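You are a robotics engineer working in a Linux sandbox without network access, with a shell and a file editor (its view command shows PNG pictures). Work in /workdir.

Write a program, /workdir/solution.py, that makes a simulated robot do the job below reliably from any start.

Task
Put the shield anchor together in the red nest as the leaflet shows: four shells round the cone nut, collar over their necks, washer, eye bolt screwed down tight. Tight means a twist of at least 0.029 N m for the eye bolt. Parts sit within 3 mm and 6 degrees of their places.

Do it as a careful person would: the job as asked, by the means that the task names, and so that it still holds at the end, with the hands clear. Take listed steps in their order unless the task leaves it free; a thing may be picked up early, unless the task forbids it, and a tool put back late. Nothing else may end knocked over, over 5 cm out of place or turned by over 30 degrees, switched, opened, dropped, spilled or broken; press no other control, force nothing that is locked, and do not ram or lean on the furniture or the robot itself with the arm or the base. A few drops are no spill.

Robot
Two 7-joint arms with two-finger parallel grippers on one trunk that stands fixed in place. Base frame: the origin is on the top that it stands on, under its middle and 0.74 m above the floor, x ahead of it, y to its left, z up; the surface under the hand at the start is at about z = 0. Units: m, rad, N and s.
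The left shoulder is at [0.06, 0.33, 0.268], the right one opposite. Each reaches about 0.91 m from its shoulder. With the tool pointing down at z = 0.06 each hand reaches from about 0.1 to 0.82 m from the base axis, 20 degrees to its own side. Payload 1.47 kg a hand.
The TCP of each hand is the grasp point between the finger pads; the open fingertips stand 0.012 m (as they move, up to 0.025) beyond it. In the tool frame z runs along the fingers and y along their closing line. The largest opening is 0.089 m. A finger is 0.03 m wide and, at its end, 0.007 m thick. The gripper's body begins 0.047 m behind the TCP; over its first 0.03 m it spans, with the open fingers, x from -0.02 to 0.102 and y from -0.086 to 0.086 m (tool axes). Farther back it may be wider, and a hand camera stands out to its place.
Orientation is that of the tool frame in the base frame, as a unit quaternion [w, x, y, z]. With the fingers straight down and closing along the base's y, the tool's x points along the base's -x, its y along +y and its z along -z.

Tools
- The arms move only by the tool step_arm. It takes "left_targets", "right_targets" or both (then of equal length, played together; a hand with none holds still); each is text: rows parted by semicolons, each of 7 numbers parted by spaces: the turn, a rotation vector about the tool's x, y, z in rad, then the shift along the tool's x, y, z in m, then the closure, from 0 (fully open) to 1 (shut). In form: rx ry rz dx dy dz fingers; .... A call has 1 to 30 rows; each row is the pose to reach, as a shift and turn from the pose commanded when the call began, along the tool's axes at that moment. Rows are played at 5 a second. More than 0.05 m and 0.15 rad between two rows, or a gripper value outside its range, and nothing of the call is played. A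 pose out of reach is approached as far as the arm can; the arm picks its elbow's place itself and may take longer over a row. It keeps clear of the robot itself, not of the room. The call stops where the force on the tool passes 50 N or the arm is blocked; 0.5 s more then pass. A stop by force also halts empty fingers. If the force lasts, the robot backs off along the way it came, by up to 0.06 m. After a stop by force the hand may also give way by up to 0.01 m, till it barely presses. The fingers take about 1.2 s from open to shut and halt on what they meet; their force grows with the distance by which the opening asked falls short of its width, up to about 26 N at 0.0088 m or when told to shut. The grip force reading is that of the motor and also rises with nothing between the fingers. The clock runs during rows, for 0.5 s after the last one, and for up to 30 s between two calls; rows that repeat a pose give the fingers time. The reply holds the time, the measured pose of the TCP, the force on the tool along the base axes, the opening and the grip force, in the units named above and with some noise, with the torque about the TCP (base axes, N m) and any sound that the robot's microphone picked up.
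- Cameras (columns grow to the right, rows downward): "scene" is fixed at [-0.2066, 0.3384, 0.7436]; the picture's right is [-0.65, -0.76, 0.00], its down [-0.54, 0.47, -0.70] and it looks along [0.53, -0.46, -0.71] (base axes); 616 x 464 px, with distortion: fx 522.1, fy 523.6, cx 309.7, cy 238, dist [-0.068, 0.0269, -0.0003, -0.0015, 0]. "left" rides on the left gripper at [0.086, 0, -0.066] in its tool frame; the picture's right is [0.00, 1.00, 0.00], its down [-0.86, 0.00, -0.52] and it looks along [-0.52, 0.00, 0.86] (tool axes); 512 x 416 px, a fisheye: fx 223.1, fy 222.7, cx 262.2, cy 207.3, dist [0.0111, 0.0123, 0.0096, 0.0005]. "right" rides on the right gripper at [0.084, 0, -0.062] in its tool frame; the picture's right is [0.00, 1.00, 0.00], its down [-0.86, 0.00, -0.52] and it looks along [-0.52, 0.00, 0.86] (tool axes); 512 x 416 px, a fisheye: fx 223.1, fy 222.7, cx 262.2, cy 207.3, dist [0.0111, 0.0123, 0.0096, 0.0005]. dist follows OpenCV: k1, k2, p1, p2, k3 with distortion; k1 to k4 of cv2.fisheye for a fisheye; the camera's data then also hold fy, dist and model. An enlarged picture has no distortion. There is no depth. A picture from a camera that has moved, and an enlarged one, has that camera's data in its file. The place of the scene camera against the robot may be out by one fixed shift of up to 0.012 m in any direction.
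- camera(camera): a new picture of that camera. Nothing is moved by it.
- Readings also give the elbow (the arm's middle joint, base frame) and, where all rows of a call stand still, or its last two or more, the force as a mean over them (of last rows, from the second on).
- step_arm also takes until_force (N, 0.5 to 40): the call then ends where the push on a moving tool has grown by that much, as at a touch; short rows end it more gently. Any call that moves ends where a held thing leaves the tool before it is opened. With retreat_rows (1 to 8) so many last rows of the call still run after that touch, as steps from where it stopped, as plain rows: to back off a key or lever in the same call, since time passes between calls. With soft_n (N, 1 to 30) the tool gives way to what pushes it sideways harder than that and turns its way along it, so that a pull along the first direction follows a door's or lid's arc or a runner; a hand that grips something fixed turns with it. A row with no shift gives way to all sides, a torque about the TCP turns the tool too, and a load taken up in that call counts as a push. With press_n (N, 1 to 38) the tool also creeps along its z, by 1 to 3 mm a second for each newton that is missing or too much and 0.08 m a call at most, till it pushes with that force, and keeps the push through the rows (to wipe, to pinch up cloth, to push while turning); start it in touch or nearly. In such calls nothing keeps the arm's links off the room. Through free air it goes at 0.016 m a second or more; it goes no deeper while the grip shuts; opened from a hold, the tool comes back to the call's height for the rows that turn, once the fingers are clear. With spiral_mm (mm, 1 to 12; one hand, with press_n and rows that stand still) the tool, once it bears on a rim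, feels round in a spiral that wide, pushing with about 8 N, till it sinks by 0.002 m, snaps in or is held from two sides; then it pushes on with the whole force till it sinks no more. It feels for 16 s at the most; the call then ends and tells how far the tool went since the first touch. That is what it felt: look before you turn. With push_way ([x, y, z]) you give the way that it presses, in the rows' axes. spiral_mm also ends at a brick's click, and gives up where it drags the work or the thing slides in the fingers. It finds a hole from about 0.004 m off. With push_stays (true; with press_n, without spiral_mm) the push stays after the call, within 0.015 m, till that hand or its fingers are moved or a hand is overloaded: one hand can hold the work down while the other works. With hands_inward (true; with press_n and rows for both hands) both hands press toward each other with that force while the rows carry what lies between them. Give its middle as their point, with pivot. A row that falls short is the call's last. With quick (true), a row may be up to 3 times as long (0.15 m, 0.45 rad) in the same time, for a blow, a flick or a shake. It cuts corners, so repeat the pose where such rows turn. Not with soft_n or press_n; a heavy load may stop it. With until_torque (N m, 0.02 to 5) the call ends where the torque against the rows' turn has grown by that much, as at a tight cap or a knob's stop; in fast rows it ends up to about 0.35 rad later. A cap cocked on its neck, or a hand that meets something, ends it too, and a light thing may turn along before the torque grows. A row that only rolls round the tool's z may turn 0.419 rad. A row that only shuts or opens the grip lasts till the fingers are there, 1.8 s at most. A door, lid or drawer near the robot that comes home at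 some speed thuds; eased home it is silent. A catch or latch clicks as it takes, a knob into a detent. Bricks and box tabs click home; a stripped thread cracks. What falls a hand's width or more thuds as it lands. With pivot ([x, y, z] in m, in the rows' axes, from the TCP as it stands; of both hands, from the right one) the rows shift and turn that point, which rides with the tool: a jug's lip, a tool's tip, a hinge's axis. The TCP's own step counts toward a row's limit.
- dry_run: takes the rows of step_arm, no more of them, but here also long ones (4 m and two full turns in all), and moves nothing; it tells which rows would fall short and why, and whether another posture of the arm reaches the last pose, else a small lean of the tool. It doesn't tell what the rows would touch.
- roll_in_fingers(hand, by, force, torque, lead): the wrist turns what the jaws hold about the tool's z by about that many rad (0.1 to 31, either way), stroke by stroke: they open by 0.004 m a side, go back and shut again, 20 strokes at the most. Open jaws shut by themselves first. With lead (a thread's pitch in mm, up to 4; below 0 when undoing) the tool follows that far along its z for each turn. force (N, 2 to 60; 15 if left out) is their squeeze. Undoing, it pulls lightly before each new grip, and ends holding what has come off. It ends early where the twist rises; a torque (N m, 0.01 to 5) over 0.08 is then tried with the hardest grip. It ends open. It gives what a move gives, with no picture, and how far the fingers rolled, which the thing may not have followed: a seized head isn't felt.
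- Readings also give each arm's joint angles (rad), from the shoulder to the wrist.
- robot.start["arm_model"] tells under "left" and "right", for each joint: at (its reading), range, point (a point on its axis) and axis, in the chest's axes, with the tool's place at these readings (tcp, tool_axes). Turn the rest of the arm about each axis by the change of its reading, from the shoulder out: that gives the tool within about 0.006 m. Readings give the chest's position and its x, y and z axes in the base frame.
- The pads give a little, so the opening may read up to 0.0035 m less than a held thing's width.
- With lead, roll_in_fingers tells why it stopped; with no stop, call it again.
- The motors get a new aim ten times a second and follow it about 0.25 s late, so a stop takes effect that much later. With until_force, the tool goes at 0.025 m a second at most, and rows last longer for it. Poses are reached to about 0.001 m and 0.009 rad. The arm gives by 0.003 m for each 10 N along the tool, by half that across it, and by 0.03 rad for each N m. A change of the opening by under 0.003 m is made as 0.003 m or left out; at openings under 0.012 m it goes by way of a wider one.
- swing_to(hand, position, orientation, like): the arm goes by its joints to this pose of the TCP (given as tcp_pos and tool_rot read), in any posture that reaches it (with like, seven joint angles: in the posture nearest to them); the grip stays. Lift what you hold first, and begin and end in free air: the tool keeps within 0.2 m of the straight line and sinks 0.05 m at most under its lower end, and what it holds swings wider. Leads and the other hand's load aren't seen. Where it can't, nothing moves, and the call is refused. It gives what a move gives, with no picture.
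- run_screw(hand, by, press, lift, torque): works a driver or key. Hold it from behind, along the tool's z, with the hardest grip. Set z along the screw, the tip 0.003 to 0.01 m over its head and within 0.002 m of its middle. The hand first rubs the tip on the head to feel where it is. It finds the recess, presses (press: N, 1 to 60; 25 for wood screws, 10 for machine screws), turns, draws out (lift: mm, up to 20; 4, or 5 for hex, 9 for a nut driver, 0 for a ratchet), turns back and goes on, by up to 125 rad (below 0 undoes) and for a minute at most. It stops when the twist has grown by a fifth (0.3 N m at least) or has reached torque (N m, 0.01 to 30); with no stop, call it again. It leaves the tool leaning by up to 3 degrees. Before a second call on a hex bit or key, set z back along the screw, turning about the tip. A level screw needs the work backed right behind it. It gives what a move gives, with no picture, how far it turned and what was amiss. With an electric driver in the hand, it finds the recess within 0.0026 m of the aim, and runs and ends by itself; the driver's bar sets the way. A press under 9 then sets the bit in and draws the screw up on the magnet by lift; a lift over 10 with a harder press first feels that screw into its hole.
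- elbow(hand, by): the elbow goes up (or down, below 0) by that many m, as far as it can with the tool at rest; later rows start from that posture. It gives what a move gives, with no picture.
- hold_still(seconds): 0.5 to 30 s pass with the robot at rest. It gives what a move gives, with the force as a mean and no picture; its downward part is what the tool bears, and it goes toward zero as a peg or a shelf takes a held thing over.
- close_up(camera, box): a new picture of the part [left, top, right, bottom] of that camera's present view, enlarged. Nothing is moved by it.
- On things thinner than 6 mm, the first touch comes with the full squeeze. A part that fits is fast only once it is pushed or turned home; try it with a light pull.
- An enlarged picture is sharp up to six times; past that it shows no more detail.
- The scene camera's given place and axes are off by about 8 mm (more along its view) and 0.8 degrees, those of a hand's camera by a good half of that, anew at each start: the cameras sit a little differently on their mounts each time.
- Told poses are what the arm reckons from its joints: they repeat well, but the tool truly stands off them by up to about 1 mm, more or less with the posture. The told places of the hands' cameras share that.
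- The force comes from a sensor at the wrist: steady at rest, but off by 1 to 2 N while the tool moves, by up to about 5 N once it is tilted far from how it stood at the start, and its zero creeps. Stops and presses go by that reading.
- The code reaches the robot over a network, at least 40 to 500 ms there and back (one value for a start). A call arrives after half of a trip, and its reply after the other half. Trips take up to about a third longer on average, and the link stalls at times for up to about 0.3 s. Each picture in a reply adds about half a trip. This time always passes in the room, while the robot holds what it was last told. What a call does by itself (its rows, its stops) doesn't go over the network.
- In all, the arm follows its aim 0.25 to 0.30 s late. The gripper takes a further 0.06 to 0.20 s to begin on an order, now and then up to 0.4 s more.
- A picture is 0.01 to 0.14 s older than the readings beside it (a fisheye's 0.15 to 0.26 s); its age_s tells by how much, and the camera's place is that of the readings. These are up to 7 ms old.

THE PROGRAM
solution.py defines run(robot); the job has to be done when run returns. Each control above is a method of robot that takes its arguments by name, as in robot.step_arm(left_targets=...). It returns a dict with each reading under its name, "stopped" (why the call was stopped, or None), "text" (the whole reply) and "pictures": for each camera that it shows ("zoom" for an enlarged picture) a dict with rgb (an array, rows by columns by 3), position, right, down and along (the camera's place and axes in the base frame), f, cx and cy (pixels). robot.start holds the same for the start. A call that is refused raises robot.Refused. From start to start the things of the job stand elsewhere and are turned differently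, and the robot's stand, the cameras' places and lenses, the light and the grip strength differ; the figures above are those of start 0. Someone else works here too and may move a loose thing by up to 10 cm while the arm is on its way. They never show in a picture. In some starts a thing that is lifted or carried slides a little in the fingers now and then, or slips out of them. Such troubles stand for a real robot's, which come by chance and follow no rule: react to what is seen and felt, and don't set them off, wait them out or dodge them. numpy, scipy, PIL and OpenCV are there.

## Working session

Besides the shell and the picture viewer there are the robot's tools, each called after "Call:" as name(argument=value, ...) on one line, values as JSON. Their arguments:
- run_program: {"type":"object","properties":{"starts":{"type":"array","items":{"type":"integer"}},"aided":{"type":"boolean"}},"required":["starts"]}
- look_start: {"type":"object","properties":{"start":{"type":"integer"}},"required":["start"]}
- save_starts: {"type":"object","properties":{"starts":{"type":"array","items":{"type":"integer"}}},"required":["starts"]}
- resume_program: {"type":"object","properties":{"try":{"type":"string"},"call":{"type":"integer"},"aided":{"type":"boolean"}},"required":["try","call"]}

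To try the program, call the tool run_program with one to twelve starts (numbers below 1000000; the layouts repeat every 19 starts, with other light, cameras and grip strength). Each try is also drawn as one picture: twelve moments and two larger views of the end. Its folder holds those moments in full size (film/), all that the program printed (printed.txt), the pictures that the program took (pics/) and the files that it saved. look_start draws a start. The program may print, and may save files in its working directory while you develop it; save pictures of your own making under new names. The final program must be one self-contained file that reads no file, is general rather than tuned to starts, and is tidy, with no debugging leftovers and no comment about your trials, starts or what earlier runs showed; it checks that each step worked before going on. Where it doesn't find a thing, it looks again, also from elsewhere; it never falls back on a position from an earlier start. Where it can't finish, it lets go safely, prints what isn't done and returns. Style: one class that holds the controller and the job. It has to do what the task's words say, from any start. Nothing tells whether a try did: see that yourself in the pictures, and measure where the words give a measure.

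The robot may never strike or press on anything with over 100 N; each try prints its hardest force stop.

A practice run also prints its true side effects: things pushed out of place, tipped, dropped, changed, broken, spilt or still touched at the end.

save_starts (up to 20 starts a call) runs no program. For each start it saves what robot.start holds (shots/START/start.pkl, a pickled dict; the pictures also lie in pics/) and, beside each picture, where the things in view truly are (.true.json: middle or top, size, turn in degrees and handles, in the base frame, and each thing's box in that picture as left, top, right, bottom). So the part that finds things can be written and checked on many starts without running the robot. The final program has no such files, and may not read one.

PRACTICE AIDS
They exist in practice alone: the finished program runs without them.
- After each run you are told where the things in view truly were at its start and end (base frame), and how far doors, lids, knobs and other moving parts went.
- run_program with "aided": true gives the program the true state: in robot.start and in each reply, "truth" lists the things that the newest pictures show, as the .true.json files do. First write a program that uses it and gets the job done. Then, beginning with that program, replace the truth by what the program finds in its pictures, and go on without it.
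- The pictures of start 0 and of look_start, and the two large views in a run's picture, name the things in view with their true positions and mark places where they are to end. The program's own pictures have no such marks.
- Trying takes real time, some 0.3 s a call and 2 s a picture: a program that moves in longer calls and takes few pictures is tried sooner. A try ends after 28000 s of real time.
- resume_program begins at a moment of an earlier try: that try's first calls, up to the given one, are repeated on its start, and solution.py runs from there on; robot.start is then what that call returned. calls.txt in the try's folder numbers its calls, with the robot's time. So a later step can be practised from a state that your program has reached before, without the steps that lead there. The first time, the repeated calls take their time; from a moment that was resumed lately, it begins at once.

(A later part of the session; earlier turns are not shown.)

```bash
cd /workdir && cat src/p1_geometry.py src/p2_models.py
```

```text
"""Puts a shield anchor together: cone nut, four shells, collar, washer and eye bolt.

Lengths are in mm and angles in rad; a pose is a 4 x 4 matrix in the base frame. Every
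thing has a small model, whose edges are fitted to the pictures of the hand cameras and
whose solid keeps the hands clear of it.
"""
import re
from functools import lru_cache
from itertools import accumulate
from types import SimpleNamespace as Record

import cv2
import numpy as np
from scipy.spatial.transform import Rotation

PI = np.pi
norm = np.linalg.norm
inverse = np.linalg.inv


# ------------------------------------------------------------------------------- poses

def frame(origin=(0, 0, 0), turn=(0, 0, 0)):
    """The pose, or stack of poses, with this origin and rotation vector."""
    origin, turn = np.broadcast_arrays(np.asarray(origin, float), np.asarray(turn, float))
    pose = np.zeros(origin.shape[:-1] + (4, 4))
    rotation = Rotation.from_rotvec(turn.reshape(-1, 3).copy()).as_matrix()
    pose[..., :3, :3] = rotation.reshape(origin.shape + (3,))
    pose[..., :3, 3] = origin
    pose[..., 3, 3] = 1
    return pose


def carry(pose, points):
    """Points given in a pose's own axes, in the axes that the pose is given in."""
    origin = pose[..., None, :3, 3] if pose.ndim > 2 else pose[:3, 3]
    return np.asarray(points, float) @ np.swapaxes(pose[..., :3, :3], -1, -2) + origin


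def turn_of(pose):
    return Rotation.from_matrix(pose[..., :3, :3]).as_rotvec()


def heading_of(vector):
    return np.arctan2(vector[1], vector[0])


def wrap(angle, period=2 * PI):
    return (angle + period / 2) % period - period / 2


def unit(vectors):
    return vectors / np.maximum(norm(vectors, axis=-1, keepdims=True), 1e-9)


def raised(pose, height):
    return frame((0, 0, height)) @ pose


def downward(origin, heading):
    """A tool pose with the fingers down and the camera towards the heading."""
    return frame(origin, (0, 0, heading)) @ frame(turn=(PI, 0, 0))


def grid(*axes):
    return np.stack(np.meshgrid(*axes, indexing='ij'), -1).reshape(-1, len(axes))


# ------------------------------------------------------------------------------ shapes
# A shape has edges and a distance function. An edge point is a row of place, direction
# and radius; with a radius it stands for the outline of a rod round that place.

def solid(edges, distance):
    place, radius = edges[:, :3], abs(edges[:, 6:])
    outward = unit(np.cross(edges[:, 3:6], np.random.default_rng(0).normal(size=place.shape)))
    return Record(edges=edges, distance=distance, surface=place + radius * outward,
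                  low=(place - radius).min(0) - 1, high=(place + radius).max(0) + 1)


def line(start, end, step, radii=(0, 0)):
    start, end = np.array([*start, radii[0]], float), np.array([*end, radii[1]], float)
    count = max(1, round(norm((end - start)[:3]) / step))
    points = start + (end - start) * ((np.arange(count) + 0.5) / count)[:, None]
    return np.c_[points[:, :3], np.tile(unit((end - start)[:3]), (count, 1)), points[:, 3]]


def arc(radius, height, step, half=PI, thickness=0):
    count = max(6, round(2 * half * radius / step))
    angle = half * (2 * (np.arange(count) + 0.5) / count - 1)
    x, y, zero = np.cos(angle), np.sin(angle), np.zeros(count)
    return np.c_[radius * x, radius * y, zero + height, -y, x, zero, zero + thickness]


def block(low, high, step=5.0):
    low, high = np.array(low, float), np.array(high, float)
    corners = grid(*zip(low, high))
    edges = [line(a, b, step) for a in corners for b in corners
             if np.sum(a != b) == 1 and np.all(a <= b)]

    def distance(points):
        out = np.maximum(low - points, points - high)
        return norm(np.maximum(out, 0), axis=-1) + np.minimum(out.max(-1), 0)
    return solid(np.vstack(edges), distance)


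def lathe(profile, step=2.5, gap=None):
    """A closed (radius, height) outline turned round z; with a gap, a quarter of that."""
    profile = np.array(profile, float)
    sides = list(zip(profile, np.roll(profile, -1, 0)))

    def half(radius):
        return PI if gap is None else PI / 4 - np.arcsin(gap / radius)

    def corner(radius, height, sign):
        return radius * np.cos(half(radius)), sign * radius * np.sin(half(radius)), height

    edges = [arc(radius, height, step, half(radius)) for radius, height in profile if radius]
    for (r0, z0), (r1, z1) in sides:
        for sign in (1, -1):
            if gap is not None:
                edges.append(line(corner(r0, z0, sign), corner(r1, z1, sign), step))
            elif z1 - z0 > 3 * abs(r1 - r0) and r0:
                edges.append(line((0, 0, z0), (0, 0, z1), step, (sign * r0, sign * r1)))

    def distance(points):
        x, y, z = np.moveaxis(points, -1, 0)
        r, nearest, inside = np.hypot(x, y), np.inf, False
        for (r0, z0), (r1, z1) in sides:
            if r0 or r1:
                dr, dz, pr, pz = r1 - r0, z1 - z0, r - r0, z - z0
                part = np.clip((pr * dr + pz * dz) / (dr * dr + dz * dz), 0, 1)
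                nearest = np.minimum(nearest, (pr - part * dr) ** 2 + (pz - part * dz) ** 2)
                inside = inside ^ (((z0 > z) != (z1 > z)) & ((pr * dz - pz * dr) * dz < 0))
        result = np.where(inside, -1, 1) * np.sqrt(nearest)
        return result if gap is None else np.maximum(result, (abs(y) - x) / 2 ** 0.5 + gap)
    return solid(np.vstack(edges), distance)


def post(radius, low, high, step=2.5):
    return lathe([(0, low), (radius, low), (radius, high), (0, high)], step)


def ring(radius, thickness, step=4.0):
    def distance(points):
        x, y, z = np.moveaxis(points, -1, 0)
        return np.hypot(np.hypot(x, y) - radius, z) - thickness
    edges = [arc(radius, 0, step, thickness=sign * thickness) for sign in (1, -1)]
    return solid(np.vstack(edges), distance)


def moved(shape, origin=(0, 0, 0), turn=(0, 0, 0)):
    pose = frame(origin, turn)
    back, edges = inverse(pose), shape.edges
    return solid(np.c_[carry(pose, edges[:, :3]), edges[:, 3:6] @ pose[:3, :3].T, edges[:, 6]],
                 lambda points: shape.distance(carry(back, points)))


def joined(*shapes):
    return solid(np.vstack([shape.edges for shape in shapes]),
                 lambda points: np.min([shape.distance(points) for shape in shapes], 0))


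def drilled(shape, hole):
    return solid(np.vstack([shape.edges, hole.edges[shape.distance(hole.edges[:, :3]) < 0.1]]),
                 lambda points: np.maximum(shape.distance(points), -hole.distance(points)))


def distance_to(things, points, limit):
    """How far each point lies from the nearest of the things, up to the limit."""
    nearest = np.full(np.shape(points)[:-1], float(limit))
    low, high = (bound(points, tuple(range(points.ndim - 1)), initial=start)
                 for bound, start in ((np.min, 1e6), (np.max, -1e6)))
    for item in things:
        shape = item.shape
        corners = carry(item.pose, grid(*zip(shape.low, shape.high)))
        if np.all(corners.min(0) < high + limit) and np.all(corners.max(0) > low - limit):
            local = carry(inverse(item.pose), points)
            near = np.all((local > shape.low - limit) & (local < shape.high + limit), -1)
            nearest[near] = np.minimum(nearest[near], shape.distance(local[near]))
    return nearest


# ------------------------------------------------------------------------------ models

OPEN = 88.8                       # the widest opening of the fingers
WIDE = 75.0                       # an opening at which the fingers clear the eye all round
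PAD_GIVE = 4.0                    # by how much the opening may read less than what is held
PITCH = 2.0                       # of the eye bolt's thread
STROKE = (1.9, -1.7)              # the tool's twists between which it turns the eye
TIGHT = 0.029                     # the least twist of the eye bolt, in N m
WIND_UP = 0.26                    # how far past whole turns from where it was put in the eye bolt comes tight
ELBOW_ROOM = 480.0                # how far out to its side an elbow may go with no fear of a wall
HOME = (-0.57, -0.87, 0.14, 2.48, 0.11, 1.52, 1.08)   # the joint angles of a parked arm, its elbow tucked in
LYING = (0, PI / 2, 0)            # the turn that lays a part's own z along x
FLIPPED = (PI, 0, 0)
SPINS = np.arange(-PI, PI, PI / 12)
LEANS = (0, -0.16, 0.16, -0.32, 0.32, -0.6, 0.6)


def fingertip(width):
    """How far the fingertips stand beyond the TCP at this opening."""
    return np.sqrt(55 ** 2 - ((width - 17) / 2) ** 2) - 31


def finger_outline():
    """Those edges of the open fingers that the hand's own camera sees well."""
    ends = [((16.7, 2.5, 0), (16.7, 6.4, 0), 1), ((16.7, 6.94, -2), (16.7, 6.94, -35), 2.5),
            ((16.7, 2.5, -37.3), (16.7, 6.4, -37.3), 1.3), ((15.5, 0, -5), (15.5, 0, -33), 3.5),
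            ((-13.7, 0, -4), (-13.7, 0, -33), 2.5), ((11, 0, 1.18), (-11, 0, 1.18), 2.2),
            ((11, 0, -36.1), (-11, 0, -36.1), 2.8)]
    edges = np.vstack([line(*end) for end in ends]) + (0, 44.35, 8.66, 0, 0, 0, 0)
    return solid(np.vstack([edges, edges * (1, -1, 1, 1, -1, 1, 1)]), lambda points: np.ones(len(points)))


@lru_cache(None)
def hand_shape(width):
    """The fingers, their links, the body, the camera and the wrist, in the tool frame."""
    y, z = width / 2, fingertip(width)
    finger = joined(block((-15, y, z - 38), (15, y + 7, z), 4),
                    block((-8, y + 7, z - 38), (8, y + 14, z - 11), 6),
                    block((-13, y, z - 56), (13, y + 22, z - 38), 8),
                    block((-17, 0.6 * y + 5, -47), (17, 0.85 * y + 38, z - 56), 10))
    return joined(finger, moved(finger, turn=(0, 0, PI)),
                  block((-20, -0.6 * y - 59, -80), (20, 0.6 * y + 59, -47), 12),
                  block((-38, -58, -150), (38, 58, -72), 16),
                  block((66, -17, -82), (102, 17, -47), 12),
                  block((38, -9, -130), (92, 9, -82), 16),
                  post(48, -300, -150, 30))


def kind(shape, colour='brass', rests=(), twins=(), headings=(-PI, PI), step=3.0, round=False, **handling):
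    """What is known of a sort of thing: its shape, its colour, the ways it may lie, and the
    turns about its middle after which it looks much the same.

    A part also has its seat, the height at which it ends up in the nest; the heights over
    that at which it enters and is let go; and its grips.
    """
    points = np.random.default_rng(0).uniform(shape.low - 6, shape.high + 6, (40000, 3))
    depth, corners = shape.distance(points), shape.edges[:, :3]
    return Record(shape=shape, colour=colour, rests=rests or [frame()], twins=twins, headings=headings,
                  step=step, round=round, size=norm(np.ptp(corners, axis=0) + 14) / 2,
                  middle=(corners.min(0) + corners.max(0)) / 2, body=points[depth < 0][:48],
                  halo=points[(depth > 4) & (depth < 7)][:48], **handling)


def grip(end, centre, bite, width, spins=SPINS, leans=(0,), shifts=(0,), fuss=1):
    """A way to hold a part: by which end and where, how far the fingertips go past that, and the
    width between them; how it may be turned about the part's axis, leant, and shifted up the
    axis; and how much a lean speaks against it."""
    return Record(end=end, centre=np.array(centre), bite=bite, width=width, fuss=fuss,
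                  ways=grid(spins, leans, shifts))


SHELL_SLOTS = [frame((x - 9.5, y, 14)) for x in (-34, 34) for y in (-32, 32)]
WASHER_PEG = frame((34, -36, 23))

MAST_FOOT = kind(joined(post(47, 0, 55, 8), post(34, 55, 84, 8), block((-125, -26, 84), (70, 26, 105))))
MAST = kind(post(22, 105, 600, 15))
ARM_FOOT = kind(lathe([(0, 0), (64, 0), (64, 12), (50, 12), (50, 180), (85, 200), (85, 320), (0, 320)], 12))
NEST = kind(joined(drilled(block((-22, -22, 8.5), (22, 22, 37), 4),
                           lathe([(0, 12.5), (13.15, 12.5), (13.15, 35), (15.45, 37), (15.45, 40), (0, 40)], 3)),
                   block((-22, -54, 0), (22, 54, 8.5)),
                   *[moved(post(7.5, 8.5, 14, 8), (0, y, 0)) for y in (-38, 38)]),
            'red', headings=(-PI / 2, PI / 2), step=4.0)
SHELL_HOLDER = kind(joined(block((-62, -58, 0), (62, 58, 14), 8),
                           *[block((x - 8.8, y - 15, 14), (x + 8.8, y + 15, 38), 10)
                             for x in (-34, 34) for y in (-32, 32)]),
                    headings=(PI / 2, 3 * PI / 2), step=6.0)
BOLT_HOLDER = kind(joined(block((-66, -66, 0), (66, 66, 14), 8),
                          drilled(block((12, 12, 14), (60, 60, 58), 6), moved(post(8.4, 14, 58.05, 4), (36, 36, 0))),
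                          moved(post(5.3, 14, 28, 6), (34, -36, 0))), step=6.0)
LEAFLET = kind(moved(block((0, -211, 0), (2, 211, 298), 14), (0, 0, 3), (0, 0.52, 0)),
               None, headings=(-0.5, 0.5), step=16.0)

NUT = kind(lathe([(8.5, 0), (13, 0), (13, 5), (10.8, 5), (9.4, 35), (8.5, 35)], 2.0),
           rests=[frame(), frame((0, 0, 35), FLIPPED), frame((-17, 0, 13.5), (0, PI / 2 + 0.12, 0))],
           round=True, seat=12.5, entry=28, release=0,
           grips=[grip('top', (0, 0, 35), 9, 19.4, leans=LEANS), grip('bottom', (0, 0, 0), 9, 26),
                  grip('side', (0, 0, 6), 8, 26, leans=LEANS, shifts=(0, -10, 10))])
SHELL = kind(lathe([(11, 0), *[(12.8, rib) for rib in (0, 8, 16, 24, 32)], (12.8, 82), (11.1, 82), (11.1, 90),
                    (9.5, 92), (8.3, 92), (8.3, 33), (9.7, 30)], 2.0, gap=0.55),
             rests=[frame((-46, 0, 12.8), LYING), frame((46, 0, -6.2), (0, -PI / 2, 0)), frame()],
             twins=PI * np.eye(3), seat=17.5, entry=25, release=10.5,
             grips=[grip('top', (8.68, 0, 92), 8, 4.8, (PI / 2, -PI / 2), (0, -0.25, 0.25), fuss=14),
                    grip('bottom', (10.5, 0, 0), 8, 4.6, (PI / 2, -PI / 2)),
                    *[grip('side', (9.4, 0, 40), 6, width, spin + np.add.outer((0, PI), (-0.4, -0.2, 0, 0.2, 0.4)).ravel(),
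                           LEANS, (0, -16, -32, 20, 42)) for spin, width in ((0, 17.3), (PI / 2, 6.6))]])
SLEEVE = kind(post(12.8, 38, 99))                                 # the four shells together in the nest
COLLAR = kind(lathe([(11.3, 0), (13.15, 0), (13.15, 11), (12.15, 12), (8.7, 12), (8.7, 10), (11.3, 10)], 2.0),
              rests=[frame(), frame((0, 0, 12), FLIPPED), frame((-6, 0, 13.15), LYING)], twins=[FLIPPED],
              round=True, seat=99.5, entry=13, release=0,
              grips=[grip('top', (0, 0, 12), 9, 26.3, leans=LEANS), grip('bottom', (0, 0, 0), 4, 26.3),
                     grip('side', (0, 0, -11), 8, 26.3, shifts=(0, 8, 17, 26))])
WASHER = kind(lathe([(8.5, 0), (15, 0), (15, 3), (8.5, 3)], 2.0), round=True, seat=111.5, entry=7, release=0,
              grips=[grip('top', (0, 0, 3), 7, 30, leans=LEANS),
                     grip('side', (0, 0, -13), 6, 30, leans=LEANS, shifts=(6, 14, 22))])
BOLT = kind(joined(lathe([(0, -80), (6.8, -80), (7.8, -78.5), (7.8, 0), (17.5, 0), (17.5, 4), (11, 11), (0, 11)], 3),
                   moved(ring(24.3, 6.2), (0, 0, 36.5), (PI / 2, 0, 0))),
            rests=[*[frame((0, 0, 17.5), LYING) @ frame(turn=(0, 0, PI / 2 + roll)) for roll in (-0.4, 0, 0.4)],
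                   frame((0, 0, 80))],
            seat=115.5, entry=82, release=12,
            grips=[grip('top', (0, 0, 67), 32, 12.4, (0, PI)),
                   grip('side', (0, 0, -21), 9, 15.2, leans=LEANS, shifts=(0, -12, -24, -36))])


def thing(name, sort, pose=None):
    return Record(name=name, kind=sort, shape=sort.shape, pose=pose, match=0.0)


def adopt(item, found):
    item.pose, item.match = found.pose, found.match


def middle(item):
    return carry(item.pose, item.kind.middle)


def turned(pose, sort, turn):
    """The pose of such a thing after a turn about its middle, given in its own axes."""
    return pose @ frame(sort.middle, turn) @ frame(-sort.middle)


def top(item):
    return carry(item.pose, item.kind.grips[0].centre)


def loosened(item, shift, tilt, spin=None, lift=None, axes=None):
    """The thing, with the slack for a fit: sideways, up, and about the level and upright axes."""
    item.axes = frame(middle(item)) if axes is None else axes
    item.slack = np.array([shift, shift, shift if lift is None else lift,
                           tilt, tilt, tilt if spin is None else spin])
    return item
```

```bash
cd /workdir && cat src/p3_vision.py
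```

```text
# ---------------------------------------------------------------------------- pictures

def camera_pose(picture):
    left, _, right = np.linalg.svd(np.array([picture[key] for key in ('right', 'down', 'along')]).T)
    pose = frame(1000 * np.array(picture['position']))
    pose[:3, :3] = left @ right
    return pose


def project(lens, camera, points):
    """The pixels at which a camera in this pose shows the points."""
    x, y, z = np.moveaxis(carry(inverse(camera), points), -1, 0)
    side = np.maximum(np.hypot(x, y), 1e-9)
    angle = np.minimum(np.arctan2(side, z), 1.5)
    if lens.get('model') == 'fisheye':
        scale = angle * np.polyval([*lens['dist'][::-1], 1], angle ** 2) / side
    else:
        scale = np.tan(angle) / side
    return np.stack([lens['cx'] + lens['f'] * x * scale,
                     lens['cy'] + lens.get('fy', lens['f']) * y * scale], -1)


def features(rgb):
    """Brightness, redness and yellowness, as logarithms so that the exposure drops out."""
    red, green, blue = np.moveaxis(np.log(cv2.GaussianBlur(rgb.astype(np.float32), (0, 0), 0.8) + 20), -1, 0)
    return np.dstack([(red + green + blue) / 3, 2 * (red - green), 2 * (green - blue)])


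def inside(view, pixels, margin=4):
    size = np.array(view.image.shape[1::-1])
    return np.all((pixels > margin) & (pixels < size - 1 - margin), -1)


def outline(edges, eye):
    """The edge points as they show from the eye, which is given in the shape's own axes."""
    place, along, radius = edges[:, :3], edges[:, 3:6], edges[:, 6:]
    towards = eye[..., None, :] - place
    towards -= along * np.sum(towards * along, -1, keepdims=True)
    lean = np.clip(radius / norm(towards, axis=-1, keepdims=True), -1, 1)
    towards = unit(towards)
    return place + radius * (lean * towards + np.sqrt(1 - lean ** 2) * np.cross(along, towards))


def hidden(things, eye, points):
    """Which of the points the things hide from the eye."""
    steps = np.cumsum(np.minimum(0.4 * 1.2 ** np.arange(48), 6))
    reach = np.minimum(steps, norm(eye - points, axis=1)[:, None] - 55)
    samples = points[:, None] + unit(eye - points)[:, None] * reach[..., None]
    return distance_to(things, samples, 0).min(1) < -0.15


def visible_edges(thing, view, others=()):
    eye = view.camera[:3, 3]
    points = carry(thing.pose, outline(thing.shape.edges, carry(inverse(thing.pose), eye)))
    shown = inside(view, project(view.lens, view.camera, points))
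    shown[shown] = ~hidden([thing, *others], eye, points[shown])
    return thing.shape.edges[shown]


def edge_pixels(view, edges, pose):
    """Place, pixel and normal in the picture of each edge point, for a pose or a stack of them."""
    eye = (inverse(pose) @ view.camera)[..., :3, 3]
    local = outline(edges, eye)
    points = carry(pose, local)
    pixels = project(view.lens, view.camera, points)
    along = unit(project(view.lens, view.camera, carry(pose, local + 0.1 * edges[:, 3:6])) - pixels)
    return points, pixels, along[..., ::-1] * (1, -1)


def nearest_edge(image, pixels, normals, reach):
    """Offset along each normal, in pixels, and weight of the likeliest edge within the reach."""
    offsets = np.arange(-reach - 1, reach + 1.01, 0.5)
    across = pixels[:, None] + normals[:, None] * offsets[:, None]
    along = normals[:, None, ::-1] * (1, -1)
    profile = np.mean([cv2.remap(image, (across + step * along).astype(np.float32), None, cv2.INTER_LINEAR,
                                 borderMode=cv2.BORDER_REPLICATE) for step in (-2, 0, 2)], 0)
    slope = norm(profile[:, 2:] - profile[:, :-2], axis=2)
    before, middle, after, offsets = slope[:, :-2], slope[:, 1:-1], slope[:, 2:], offsets[2:-2]
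    merit = ((middle >= before) & (middle >= after)) * np.sqrt(middle) * np.exp(-0.7 * (offsets / reach) ** 2)
    best = np.arange(len(pixels)), merit.argmax(1)
    bend = np.minimum(before[best] - 2 * middle[best] + after[best], -1e-6)
    offset = offsets[best[1]] + np.clip(0.25 * (before[best] - after[best]) / bend, -0.5, 0.5)
    return offset, np.clip((middle[best] - 0.015) / 0.06, 0, 1) * (merit[best] > 0)


def fit(things, views, reaches, others=()):
    """Moves the things so that their edges fall on those in the views.

    A thing gives way by about its slack, three lengths and three angles in the frame that
    it names as its axes, and each view by about its drift. The reaches say, round by round,
    how far in mm to look for an edge. Each thing is told its match: the share of its
    visible edges that were found. The views are given back as shifted.
    """
    count = 6 * len(things)
    stiffness = np.concatenate([thing.slack for thing in things] + [[view.drift] * 3 for view in views]) ** -2.0
    total = np.zeros(len(stiffness))
    pivots = [thing.axes.copy() for thing in things]
    starts = [thing.pose.copy() for thing in things]
    views = [Record(**{**vars(view), 'camera': view.camera.copy()}) for view in views]
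    for thing in things:
        thing.match = thing.seen = 0
    for reach in reaches:
        rows = []
        for j, view in enumerate(views):
            for i, thing in enumerate(things):
                edges = visible_edges(thing, view, [*things[:i], *things[i + 1:], *others, *view.hands])
                if not len(edges):
                    continue
                points, pixels, normals = edge_pixels(view, edges, thing.pose)
                moves = project(view.lens, view.camera, points + 0.01 * np.eye(3)[:, None]) - pixels
                pull = np.sum(moves * normals, -1).T / 0.01
                scale = np.median(norm(pull, axis=1))
                span = np.clip(round(reach * scale), 2, 40)
                offset, weight = nearest_edge(view.image, pixels, normals, span)
                axes, centre = pivots[i][:3, :3], carry(pivots[i], total[6 * i:6 * i + 3])
                slopes = np.zeros((len(points), len(total)))
                slopes[:, 6 * i:6 * i + 6] = np.c_[pull @ axes, np.cross(points - centre, pull) @ axes]
                slopes[:, count + 3 * j:count + 3 * j + 3] = -pull
                one = np.ones(len(points))
                rows.append((slopes, offset, weight, one * max(0.7, span / 5), one * max(1.0, 0.3 * scale), one * i))
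        if not rows:
            break
        slopes, offset, weight, width, tolerance, owner = (np.concatenate(column) for column in zip(*rows))
        step = np.zeros(len(total))
        for _ in range(10):
            trust = weight / (1 + ((offset - slopes @ step) / width) ** 2) / (2 * width) ** 2
            step = np.linalg.solve(slopes.T @ (slopes * trust[:, None]) + np.diag(stiffness),
                                   slopes.T @ (trust * offset) - stiffness * total)
        total += step
        for j, view in enumerate(views):
            view.camera[:3, 3] += step[count + 3 * j:count + 3 * j + 3]
        found = (abs(offset - slopes @ step) < tolerance) & (weight > 0.15)
        for i, thing in enumerate(things):
            change = frame(total[6 * i:6 * i + 3], total[6 * i + 3:6 * i + 6])
            thing.pose = pivots[i] @ change @ inverse(pivots[i]) @ starts[i]
            thing.seen = np.sum(owner == i)
            thing.match = found[owner == i].sum() / max(thing.seen, 1)
    return views


def edge_field(view, blur):
    """Per pixel, how clear an edge is near, with its direction as twice the angle."""
    blur = 1.5 ** max(0, round(np.log(blur) / np.log(1.5)))
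    if blur not in view.fields:
        x, y = (cv2.Sobel(view.image, -1, *order, scale=1 / 8) for order in ((1, 0), (0, 1)))
        field = np.dstack([np.sum(x * x - y * y, 2), np.sum(2 * x * y, 2)])
        field /= norm(field, axis=2, keepdims=True) + 0.03 ** 2
        field[view.blind] = 0
        field = cv2.GaussianBlur(field, (0, 0), blur) * np.hypot(1, blur / 1.5)
        view.fields[blur] = (field / np.maximum(norm(field, axis=2, keepdims=True), 1)).astype(np.float16)
    return view.fields[blur]


def look_up(view, image, pixels):
    """The image's values at the pixels, and zero outside the picture."""
    shown = inside(view, pixels, 1)
    column, row = np.moveaxis(np.where(shown[..., None], pixels + 0.5, 0).astype(int), -1, 0)
    values = image[row, column]
    values[~shown] = 0
    return values


def edge_score(poses, views, edges, blur):
    """For each pose, how well the edges given per view lie on edges there, to within the blur in mm."""
    if len(poses) > 400:
        return np.concatenate([edge_score(half, views, edges, blur) for half in np.array_split(poses, 2)])
    score = np.zeros(len(poses))
    for view, some in zip(views, edges):
        if len(some):
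            points, pixels, normals = edge_pixels(view, some[::len(some) // 120 + 1], poses)
            scale = view.lens['f'] / norm(points[0].mean(0) - view.camera[:3, 3])
            field = look_up(view, edge_field(view, blur * scale), pixels)
            x, y = np.moveaxis(normals, -1, 0)
            score += np.mean(field[..., 0] * (x * x - y * y) + field[..., 1] * 2 * x * y, 1)
    return score


def lengthwise(edges):
    return abs(edges[:, 5]) > 0.7


def telling(sort, edges):
    """The edges to go by. A shell's long sides say little of where it ends, so its cross edges get an equal say."""
    groups = edges[lengthwise(edges)], edges[~lengthwise(edges)]
    if sort is SHELL and all(map(len, groups)):
        return np.vstack([group[np.arange(40) * len(group) // 40] for group in groups])
    return edges


def align(item, views, others=(), count=300):
    """Brings a thing near its edges from as far off as its slack, by trying ever closer poses."""
    random = np.random.default_rng(0)
    edges = [telling(item.kind, visible_edges(item, view, [*others, *view.hands])) for view in views]
    blur = max(item.slack[:3].max(), item.slack[3:5].max() * item.kind.size / 2) * (300 / count) ** (1 / 4)
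    twists = np.zeros((1, 6))
    for share in (1, 0.5, 0.25, 0.12):
        twists = np.vstack([twists, random.choice(twists, count) + random.normal(0, share * item.slack, (count, 6))])
        poses = item.axes @ frame(twists[:, :3], twists[:, 3:]) @ inverse(item.axes) @ item.pose
        score = edge_score(poses, views, edges, 0.3 * share * blur)
        order = np.argsort(0.004 * np.sum((twists / item.slack) ** 2, 1) - score / len(views))
        twists = twists[order[:count // 25]]
    item.pose = poses[order[0]]


def prove(item, views, reaches, others, beside=()):
    """Fits a thing and those beside it, and lowers a match that rests on the grain of the pictures, since true
    edges also run the model's way, or on a shell's long sides alone."""
    views = fit([item, *beside], views, reaches, others)
    edges = [visible_edges(item, view, [*beside, *others, *view.hands]) for view in views]

    def clarity(edges):
        scores = [edge_score(item.pose[None], [view], [some], 0.15)[0] * len(some) for view, some in zip(views, edges)]
        return sum(scores) / max(sum(map(len, edges)), 1)

    item.match = min(item.match, 0.1 + clarity(edges))
    if item.kind is SHELL:
        item.match = min(item.match, 0.28 + clarity([some[~lengthwise(some)] for some in edges]))


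def try_twins(item, turns, views, others):
    """Turns a thing about its middle, if it fits better so."""
    for pose in [turned(item.pose, item.kind, turn) for turn in turns]:
        twin = loosened(thing('', item.kind, pose), 1.5, 0.1)
        align(twin, views, others)
        prove(twin, views, (2, 1.5, 1, 0.8), others)
        if twin.match > item.match + 0.03:
            adopt(item, twin)


def track(item, beside, views, others):
    """Fits a thing and those beside it; if it does not match, looks for it three times as far round."""
    start, slack, outcomes = item.pose, item.slack, []
    item.match = 0
    for widening in (1, 3) if views else ():
        item.pose, item.slack = start, widening * slack
        align(item, views, [*beside, *others], 300 * widening)
        prove(item, views, (2, 1.2, 0.8, 0.5), others, beside)
        outcomes.append((item.match, item.pose))
        item.match, item.pose = max(outcomes, key=lambda outcome: outcome[0])
        if item.match > 0.55:
            break


def colour_map(view, colour, others):
    """Per pixel of a wide view: 1 for that colour, -1 for the bare table, 0 for the rest and the others."""
    pixels = project(view.lens, view.camera, grid(np.arange(50, 400, 10), np.arange(-420, 420, 10), [0]))
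    samples = look_up(view, view.image, pixels)
    table = np.median(samples[samples[:, 0] > 0.85 * np.percentile(samples[:, 0], 90)], 0)
    bright, red, yellow = np.moveaxis(view.image - table, -1, 0)
    own = red > 0.6 if colour == 'red' else (red > 0.11) & (red < 0.7)
    bare = (abs(red) < 0.07) & (yellow > -0.15) & (bright > -0.7)
    covered = np.zeros(own.shape, np.uint8)
    covered[round(0.78 * len(covered)):] = 1                      # the gripper's own body
    for item in others:
        pixels = edge_pixels(view, item.shape.edges, item.pose)[1]
        cv2.fillConvexPoly(covered, cv2.convexHull(np.round(pixels).astype(np.int32)), 1)
    return (own * 1.0 - bare) * (cv2.dilate(covered, np.ones((3, 3))) == 0)


def evidence(views, maps, points):
    """From -1 to 1: whether the views agree that something of the maps' colour is at the points."""
    if len(points) > 20000:
        return np.concatenate([evidence(views, maps, half) for half in np.array_split(points, 2)])
    votes = np.array([look_up(view, image, project(view.lens, view.camera, points))
                      for view, image in zip(views, maps)])
    return np.clip((votes.sum(0) + np.minimum(votes, 0).sum(0)) / np.maximum(abs(votes).sum(0), 2), -1, 1)


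def brass_patches(views, others):
    """Places on the table, each as an array of cells and a height, at which some small unknown brass thing is."""
    maps = [colour_map(view, 'brass', others) for view in views]
    cells = np.stack(np.meshgrid(np.arange(-150, 650, 3.0), np.arange(-500, 520, 3.0), indexing='ij'), -1)
    taken = np.zeros(cells.shape[:2], bool)
    for height in (4, 17):
        points = np.dstack([cells, np.full(taken.shape, height)])
        taken |= (evidence(views, maps, points) > 0.55) & (distance_to(others, points, 4) > 3)
    count, labels = cv2.connectedComponents(cv2.dilate(taken.astype(np.uint8), np.ones((5, 5))))
    for label in range(1, count):
        if 6 < taken[labels == label].sum() < 900:
            patch = cells[labels == label]
            yield patch, 140 if evidence(views, maps, np.insert(patch, 2, 70, 1)).max() > 0.55 else 20


def refine(item, views, others):
    """Fits a thing that is roughly known, first as it lies and then with leave to tilt."""
    step = item.kind.step
    align(loosened(item, step, 0.002, step / item.kind.size, 0.2), views, others)
    fit([loosened(item, step, 0.002, 0.2, 0.2)], views, (step, step / 2, step / 3), others)
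    if hasattr(item.kind, 'seat') and item.match > 0.25:
        tilted = Record(**vars(item))
        align(loosened(tilted, 2, 4 / item.kind.size), views, others)
        fit([loosened(tilted, 2, 0.2)], views, (2, 1.5, 1), others)
        tilted.pose = raised(tilted.pose, -surface([tilted])[:, 2].min())
        fit([loosened(tilted, 2, 0.05, 0.1, 0.1)], views, (1.5, 1), others)
        if tilted.match > item.match + 0.04:
            adopt(item, tilted)
        if item.kind is SHELL:
            prove(loosened(item, 0.5, 0.01), views, (1.5, 1), others)
        try_twins(item, item.kind.twins, views, others)
    return item


def guesses(sort, cells, views, others):
    """Ways in which such a thing may lie over the cells, and how well each agrees with the colours seen."""
    if sort.colour is None:
        poses = np.concatenate([frame(np.c_[cells, 0 * cells[:, 0]], (0, 0, heading))
                                for heading in np.arange(*sort.headings, sort.step / sort.size)])
        return poses, np.zeros(len(poses))
    maps = [colour_map(view, sort.colour, others) for view in views]
    poses = [np.zeros((0, 4, 4))]
    for rest in sort.rests:
        core = carry(rest, sort.body)
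        core = core[np.argmin(norm(core[:, :2], axis=1) + 0.5 * core[:, 2])]
        points = np.c_[cells, np.full(len(cells), core[2])]
        points = points[evidence(views, maps, points) > 0.2]
        round_part = sort.round and abs(rest[2, 2]) > 0.9
        headings = [0] if round_part else np.arange(*sort.headings, 1.5 * sort.step / sort.size)
        poses += [frame(points, (0, 0, heading)) @ frame(-core) @ rest for heading in headings]
    poses = np.concatenate(poses)
    for samples, keep in ((4, 10000), (12, 1500)):
        poses = poses[np.argsort(-evidence(views, maps, carry(poses, sort.body[:samples])).mean(1))[:keep]]
    body, halo = carry(poses, sort.body), carry(poses, sort.halo)
    score = np.where(distance_to(others, body, 0) < -1, -1, evidence(views, maps, body)).mean(1)
    score -= 0.5 * ((evidence(views, maps, halo) > 0.5) & (halo[..., 2] > 0)).mean(1)
    keep = np.argsort(-score)[:300]
    return poses[keep], score[keep]


def search(sort, cells, wide, close, others):
    """How such a thing best lies over the cells: guessed in the wide views, proved in the close ones."""
    poses, score = guesses(sort, cells, wide, others)
    found = []
    if len(poses):
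        score += 2 * edge_score(poses, close, [sort.shape.edges] * len(close), sort.step / 2) / len(close)
    while len(found) < 4 and score.max(initial=0) > 0.1 and not any(item.match > 0.8 for item in found):
        best = poses[score.argmax()]
        found.append(refine(thing('', sort, best), close, others))
        found[-1].merit = found[-1].match + 0.3 * score.max()
        probe = sort.body[:, 2:] * (0, 0, 1) if sort.round else sort.body
        score[norm(carry(poses, probe) - carry(best, probe), axis=-1).mean(1) < 3 * sort.step] = 0
    return max(found, key=lambda item: item.merit, default=Record(match=0, merit=0))


def without_edges_of(things, view):
    """The view, blind to the edges of these things."""
    blind = np.zeros(view.image.shape[:2], np.uint8)
    for item in things:
        edges = visible_edges(item, view, [other for other in things if other is not item])
        if len(edges):
            points, pixels, normals = edge_pixels(view, edges, item.pose)
            scale = view.lens['f'] / norm(points.mean(0) - view.camera[:3, 3])
            along = 5 * scale * normals[:, ::-1] * (1, -1)
            strokes = np.round(np.stack([pixels - along, pixels + along], 1)).astype(np.int32)
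            cv2.polylines(blind, strokes, False, 1, round(2 * scale + 1))
    return Record(**{**vars(view), 'fields': {}, 'blind': blind > 0})


def search_aloft(sort, fixture, views, others):
    """How such a part best lies on or against the fixture: random poses, let down onto what is
    there, are bred for the edges that nothing else explains."""
    random, span = np.random.default_rng(0), fixture.kind.size + sort.size / 2
    views = [fit([loosened(Record(**vars(fixture)), 0.01, 1e-4)], [view], (4, 2.5, 1.5))[0] for view in views]
    views = [without_edges_of(others, view) for view in views]
    corner, steps, levels = middle(fixture)[:2] - 180, np.arange(0, 360, 3), np.arange(1, 125, 2)
    filled = [distance_to(others, grid([corner[0] + x], corner[1] + steps, levels), 0) < 0 for x in steps]
    heights = (np.reshape(filled, (len(steps), len(steps), -1)) * (levels + 1)).max(-1)
    skin = random.choice(sort.shape.surface, 60)

    def let_down(poses):
        points = carry(poses, skin)
        cell = np.clip(np.round((points[..., :2] - corner) / 3).astype(int), 0, len(steps) - 1)
        poses[:, 2, 3] += (heights[cell[..., 0], cell[..., 1]] - points[..., 2]).max(1)
        return poses

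    count = 24000
    places = middle(fixture) + random.uniform(-span, span, (count, 3))
    tilts = random.normal(0, 0.5, (count, 3)) * (random.random((count, 1)) < 0.7)
    poses = frame(places, random.uniform(-PI, PI, (count, 1)) * (0, 0, 1)) @ frame(turn=tilts) @ random.choice(sort.rests, count)
    edges = [random.choice(sort.shape.edges, 40)] * len(views)
    for blur, keep in ((3, 300), (2, 150), (1.3, 60), (0.9, 30), (0.6, 30)):
        poses = np.concatenate([let_down(some) for some in np.array_split(poses, 10)])
        parents = poses[np.argsort(-edge_score(poses, views, edges, blur))[:keep]]
        pivots = frame(np.repeat(carry(parents, sort.middle[None])[:, 0], 20, 0))
        change = frame(random.normal(0, blur, (len(pivots), 3)), random.normal(0, blur / sort.size, (len(pivots), 3)))
        poses = np.concatenate([parents, pivots @ change @ inverse(pivots) @ np.repeat(parents, 20, 0)])
    found = loosened(thing('', sort, parents[0]), 2, 3 / sort.size)
    track(found, [], views, others)
    try_twins(found, sort.twins, views, others)
    return found


def brass_only(view):
    """The view, blind to all edges but those of brass things."""
    redness = cv2.GaussianBlur(view.image[..., 1], (0, 0), 1.5)
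    brass = np.uint8(redness > np.percentile(redness, 25) + 0.16)
    return Record(**{**vars(view), 'fields': {}, 'blind': cv2.dilate(brass, np.ones((5, 5))) == 0})


def search_in_hand(hand, views):
    """How a shell best lies between the pads: it may have slid or swung, and be any way round."""
    found = [thing('', SHELL, hand.pose @ turned(hand.hold, SHELL, turn)) for turn in [(0, 0, 0), *SHELL.twins]]
    for item in found:
        item.axes, item.slack = frame(middle(item), turn_of(hand.pose)), np.array([9, 0.7, 5, 0.2, 0.2, 0.005])
        align(item, views, count=4000)
        item.axes, item.slack = frame(middle(item), turn_of(hand.pose)), np.array([1.5, 0.7, 1.5, 0.1, 0.03, 0.005])
        track(item, [], views, [])
    return max(found, key=lambda item: item.match)


def has_room(item, others):
    """Whether the thing can be where it seems to be: not sunk in the table or in another thing."""
    sunk = distance_to(others, carry(item.pose, item.kind.body), 0) < -1
    return sunk.mean() < 0.15 and surface([item])[:, 2].min() > -5


def seam_direction(sleeve, view):
    """Where the seam that faces the camera lies: a complex number at four times its heading."""
    headings = heading_of(view.camera[:3, 3] - sleeve.pose[:3, 3]) + np.arange(-0.87, 0.87, 0.01)
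    strips = grid([12.8], (-1.5, 0, 1.5), np.arange(55, 95, 2))
    points = carry(sleeve.pose @ frame(turn=headings[:, None] * (0, 0, 1)), strips)
    colours = look_up(view, view.image, project(view.lens, view.camera, points))
    left, centre, right = np.split(colours, 3, axis=1)
    contrast = np.sqrt(np.maximum(np.sum((centre - left) * (centre - right), -1), 0)).mean(1)
    weights = np.maximum(contrast - 0.6 * contrast.max(), 0)
    return np.average(np.exp(4j * headings), weights=weights + 1e-9) * min(1, contrast.max() / 0.08)
```

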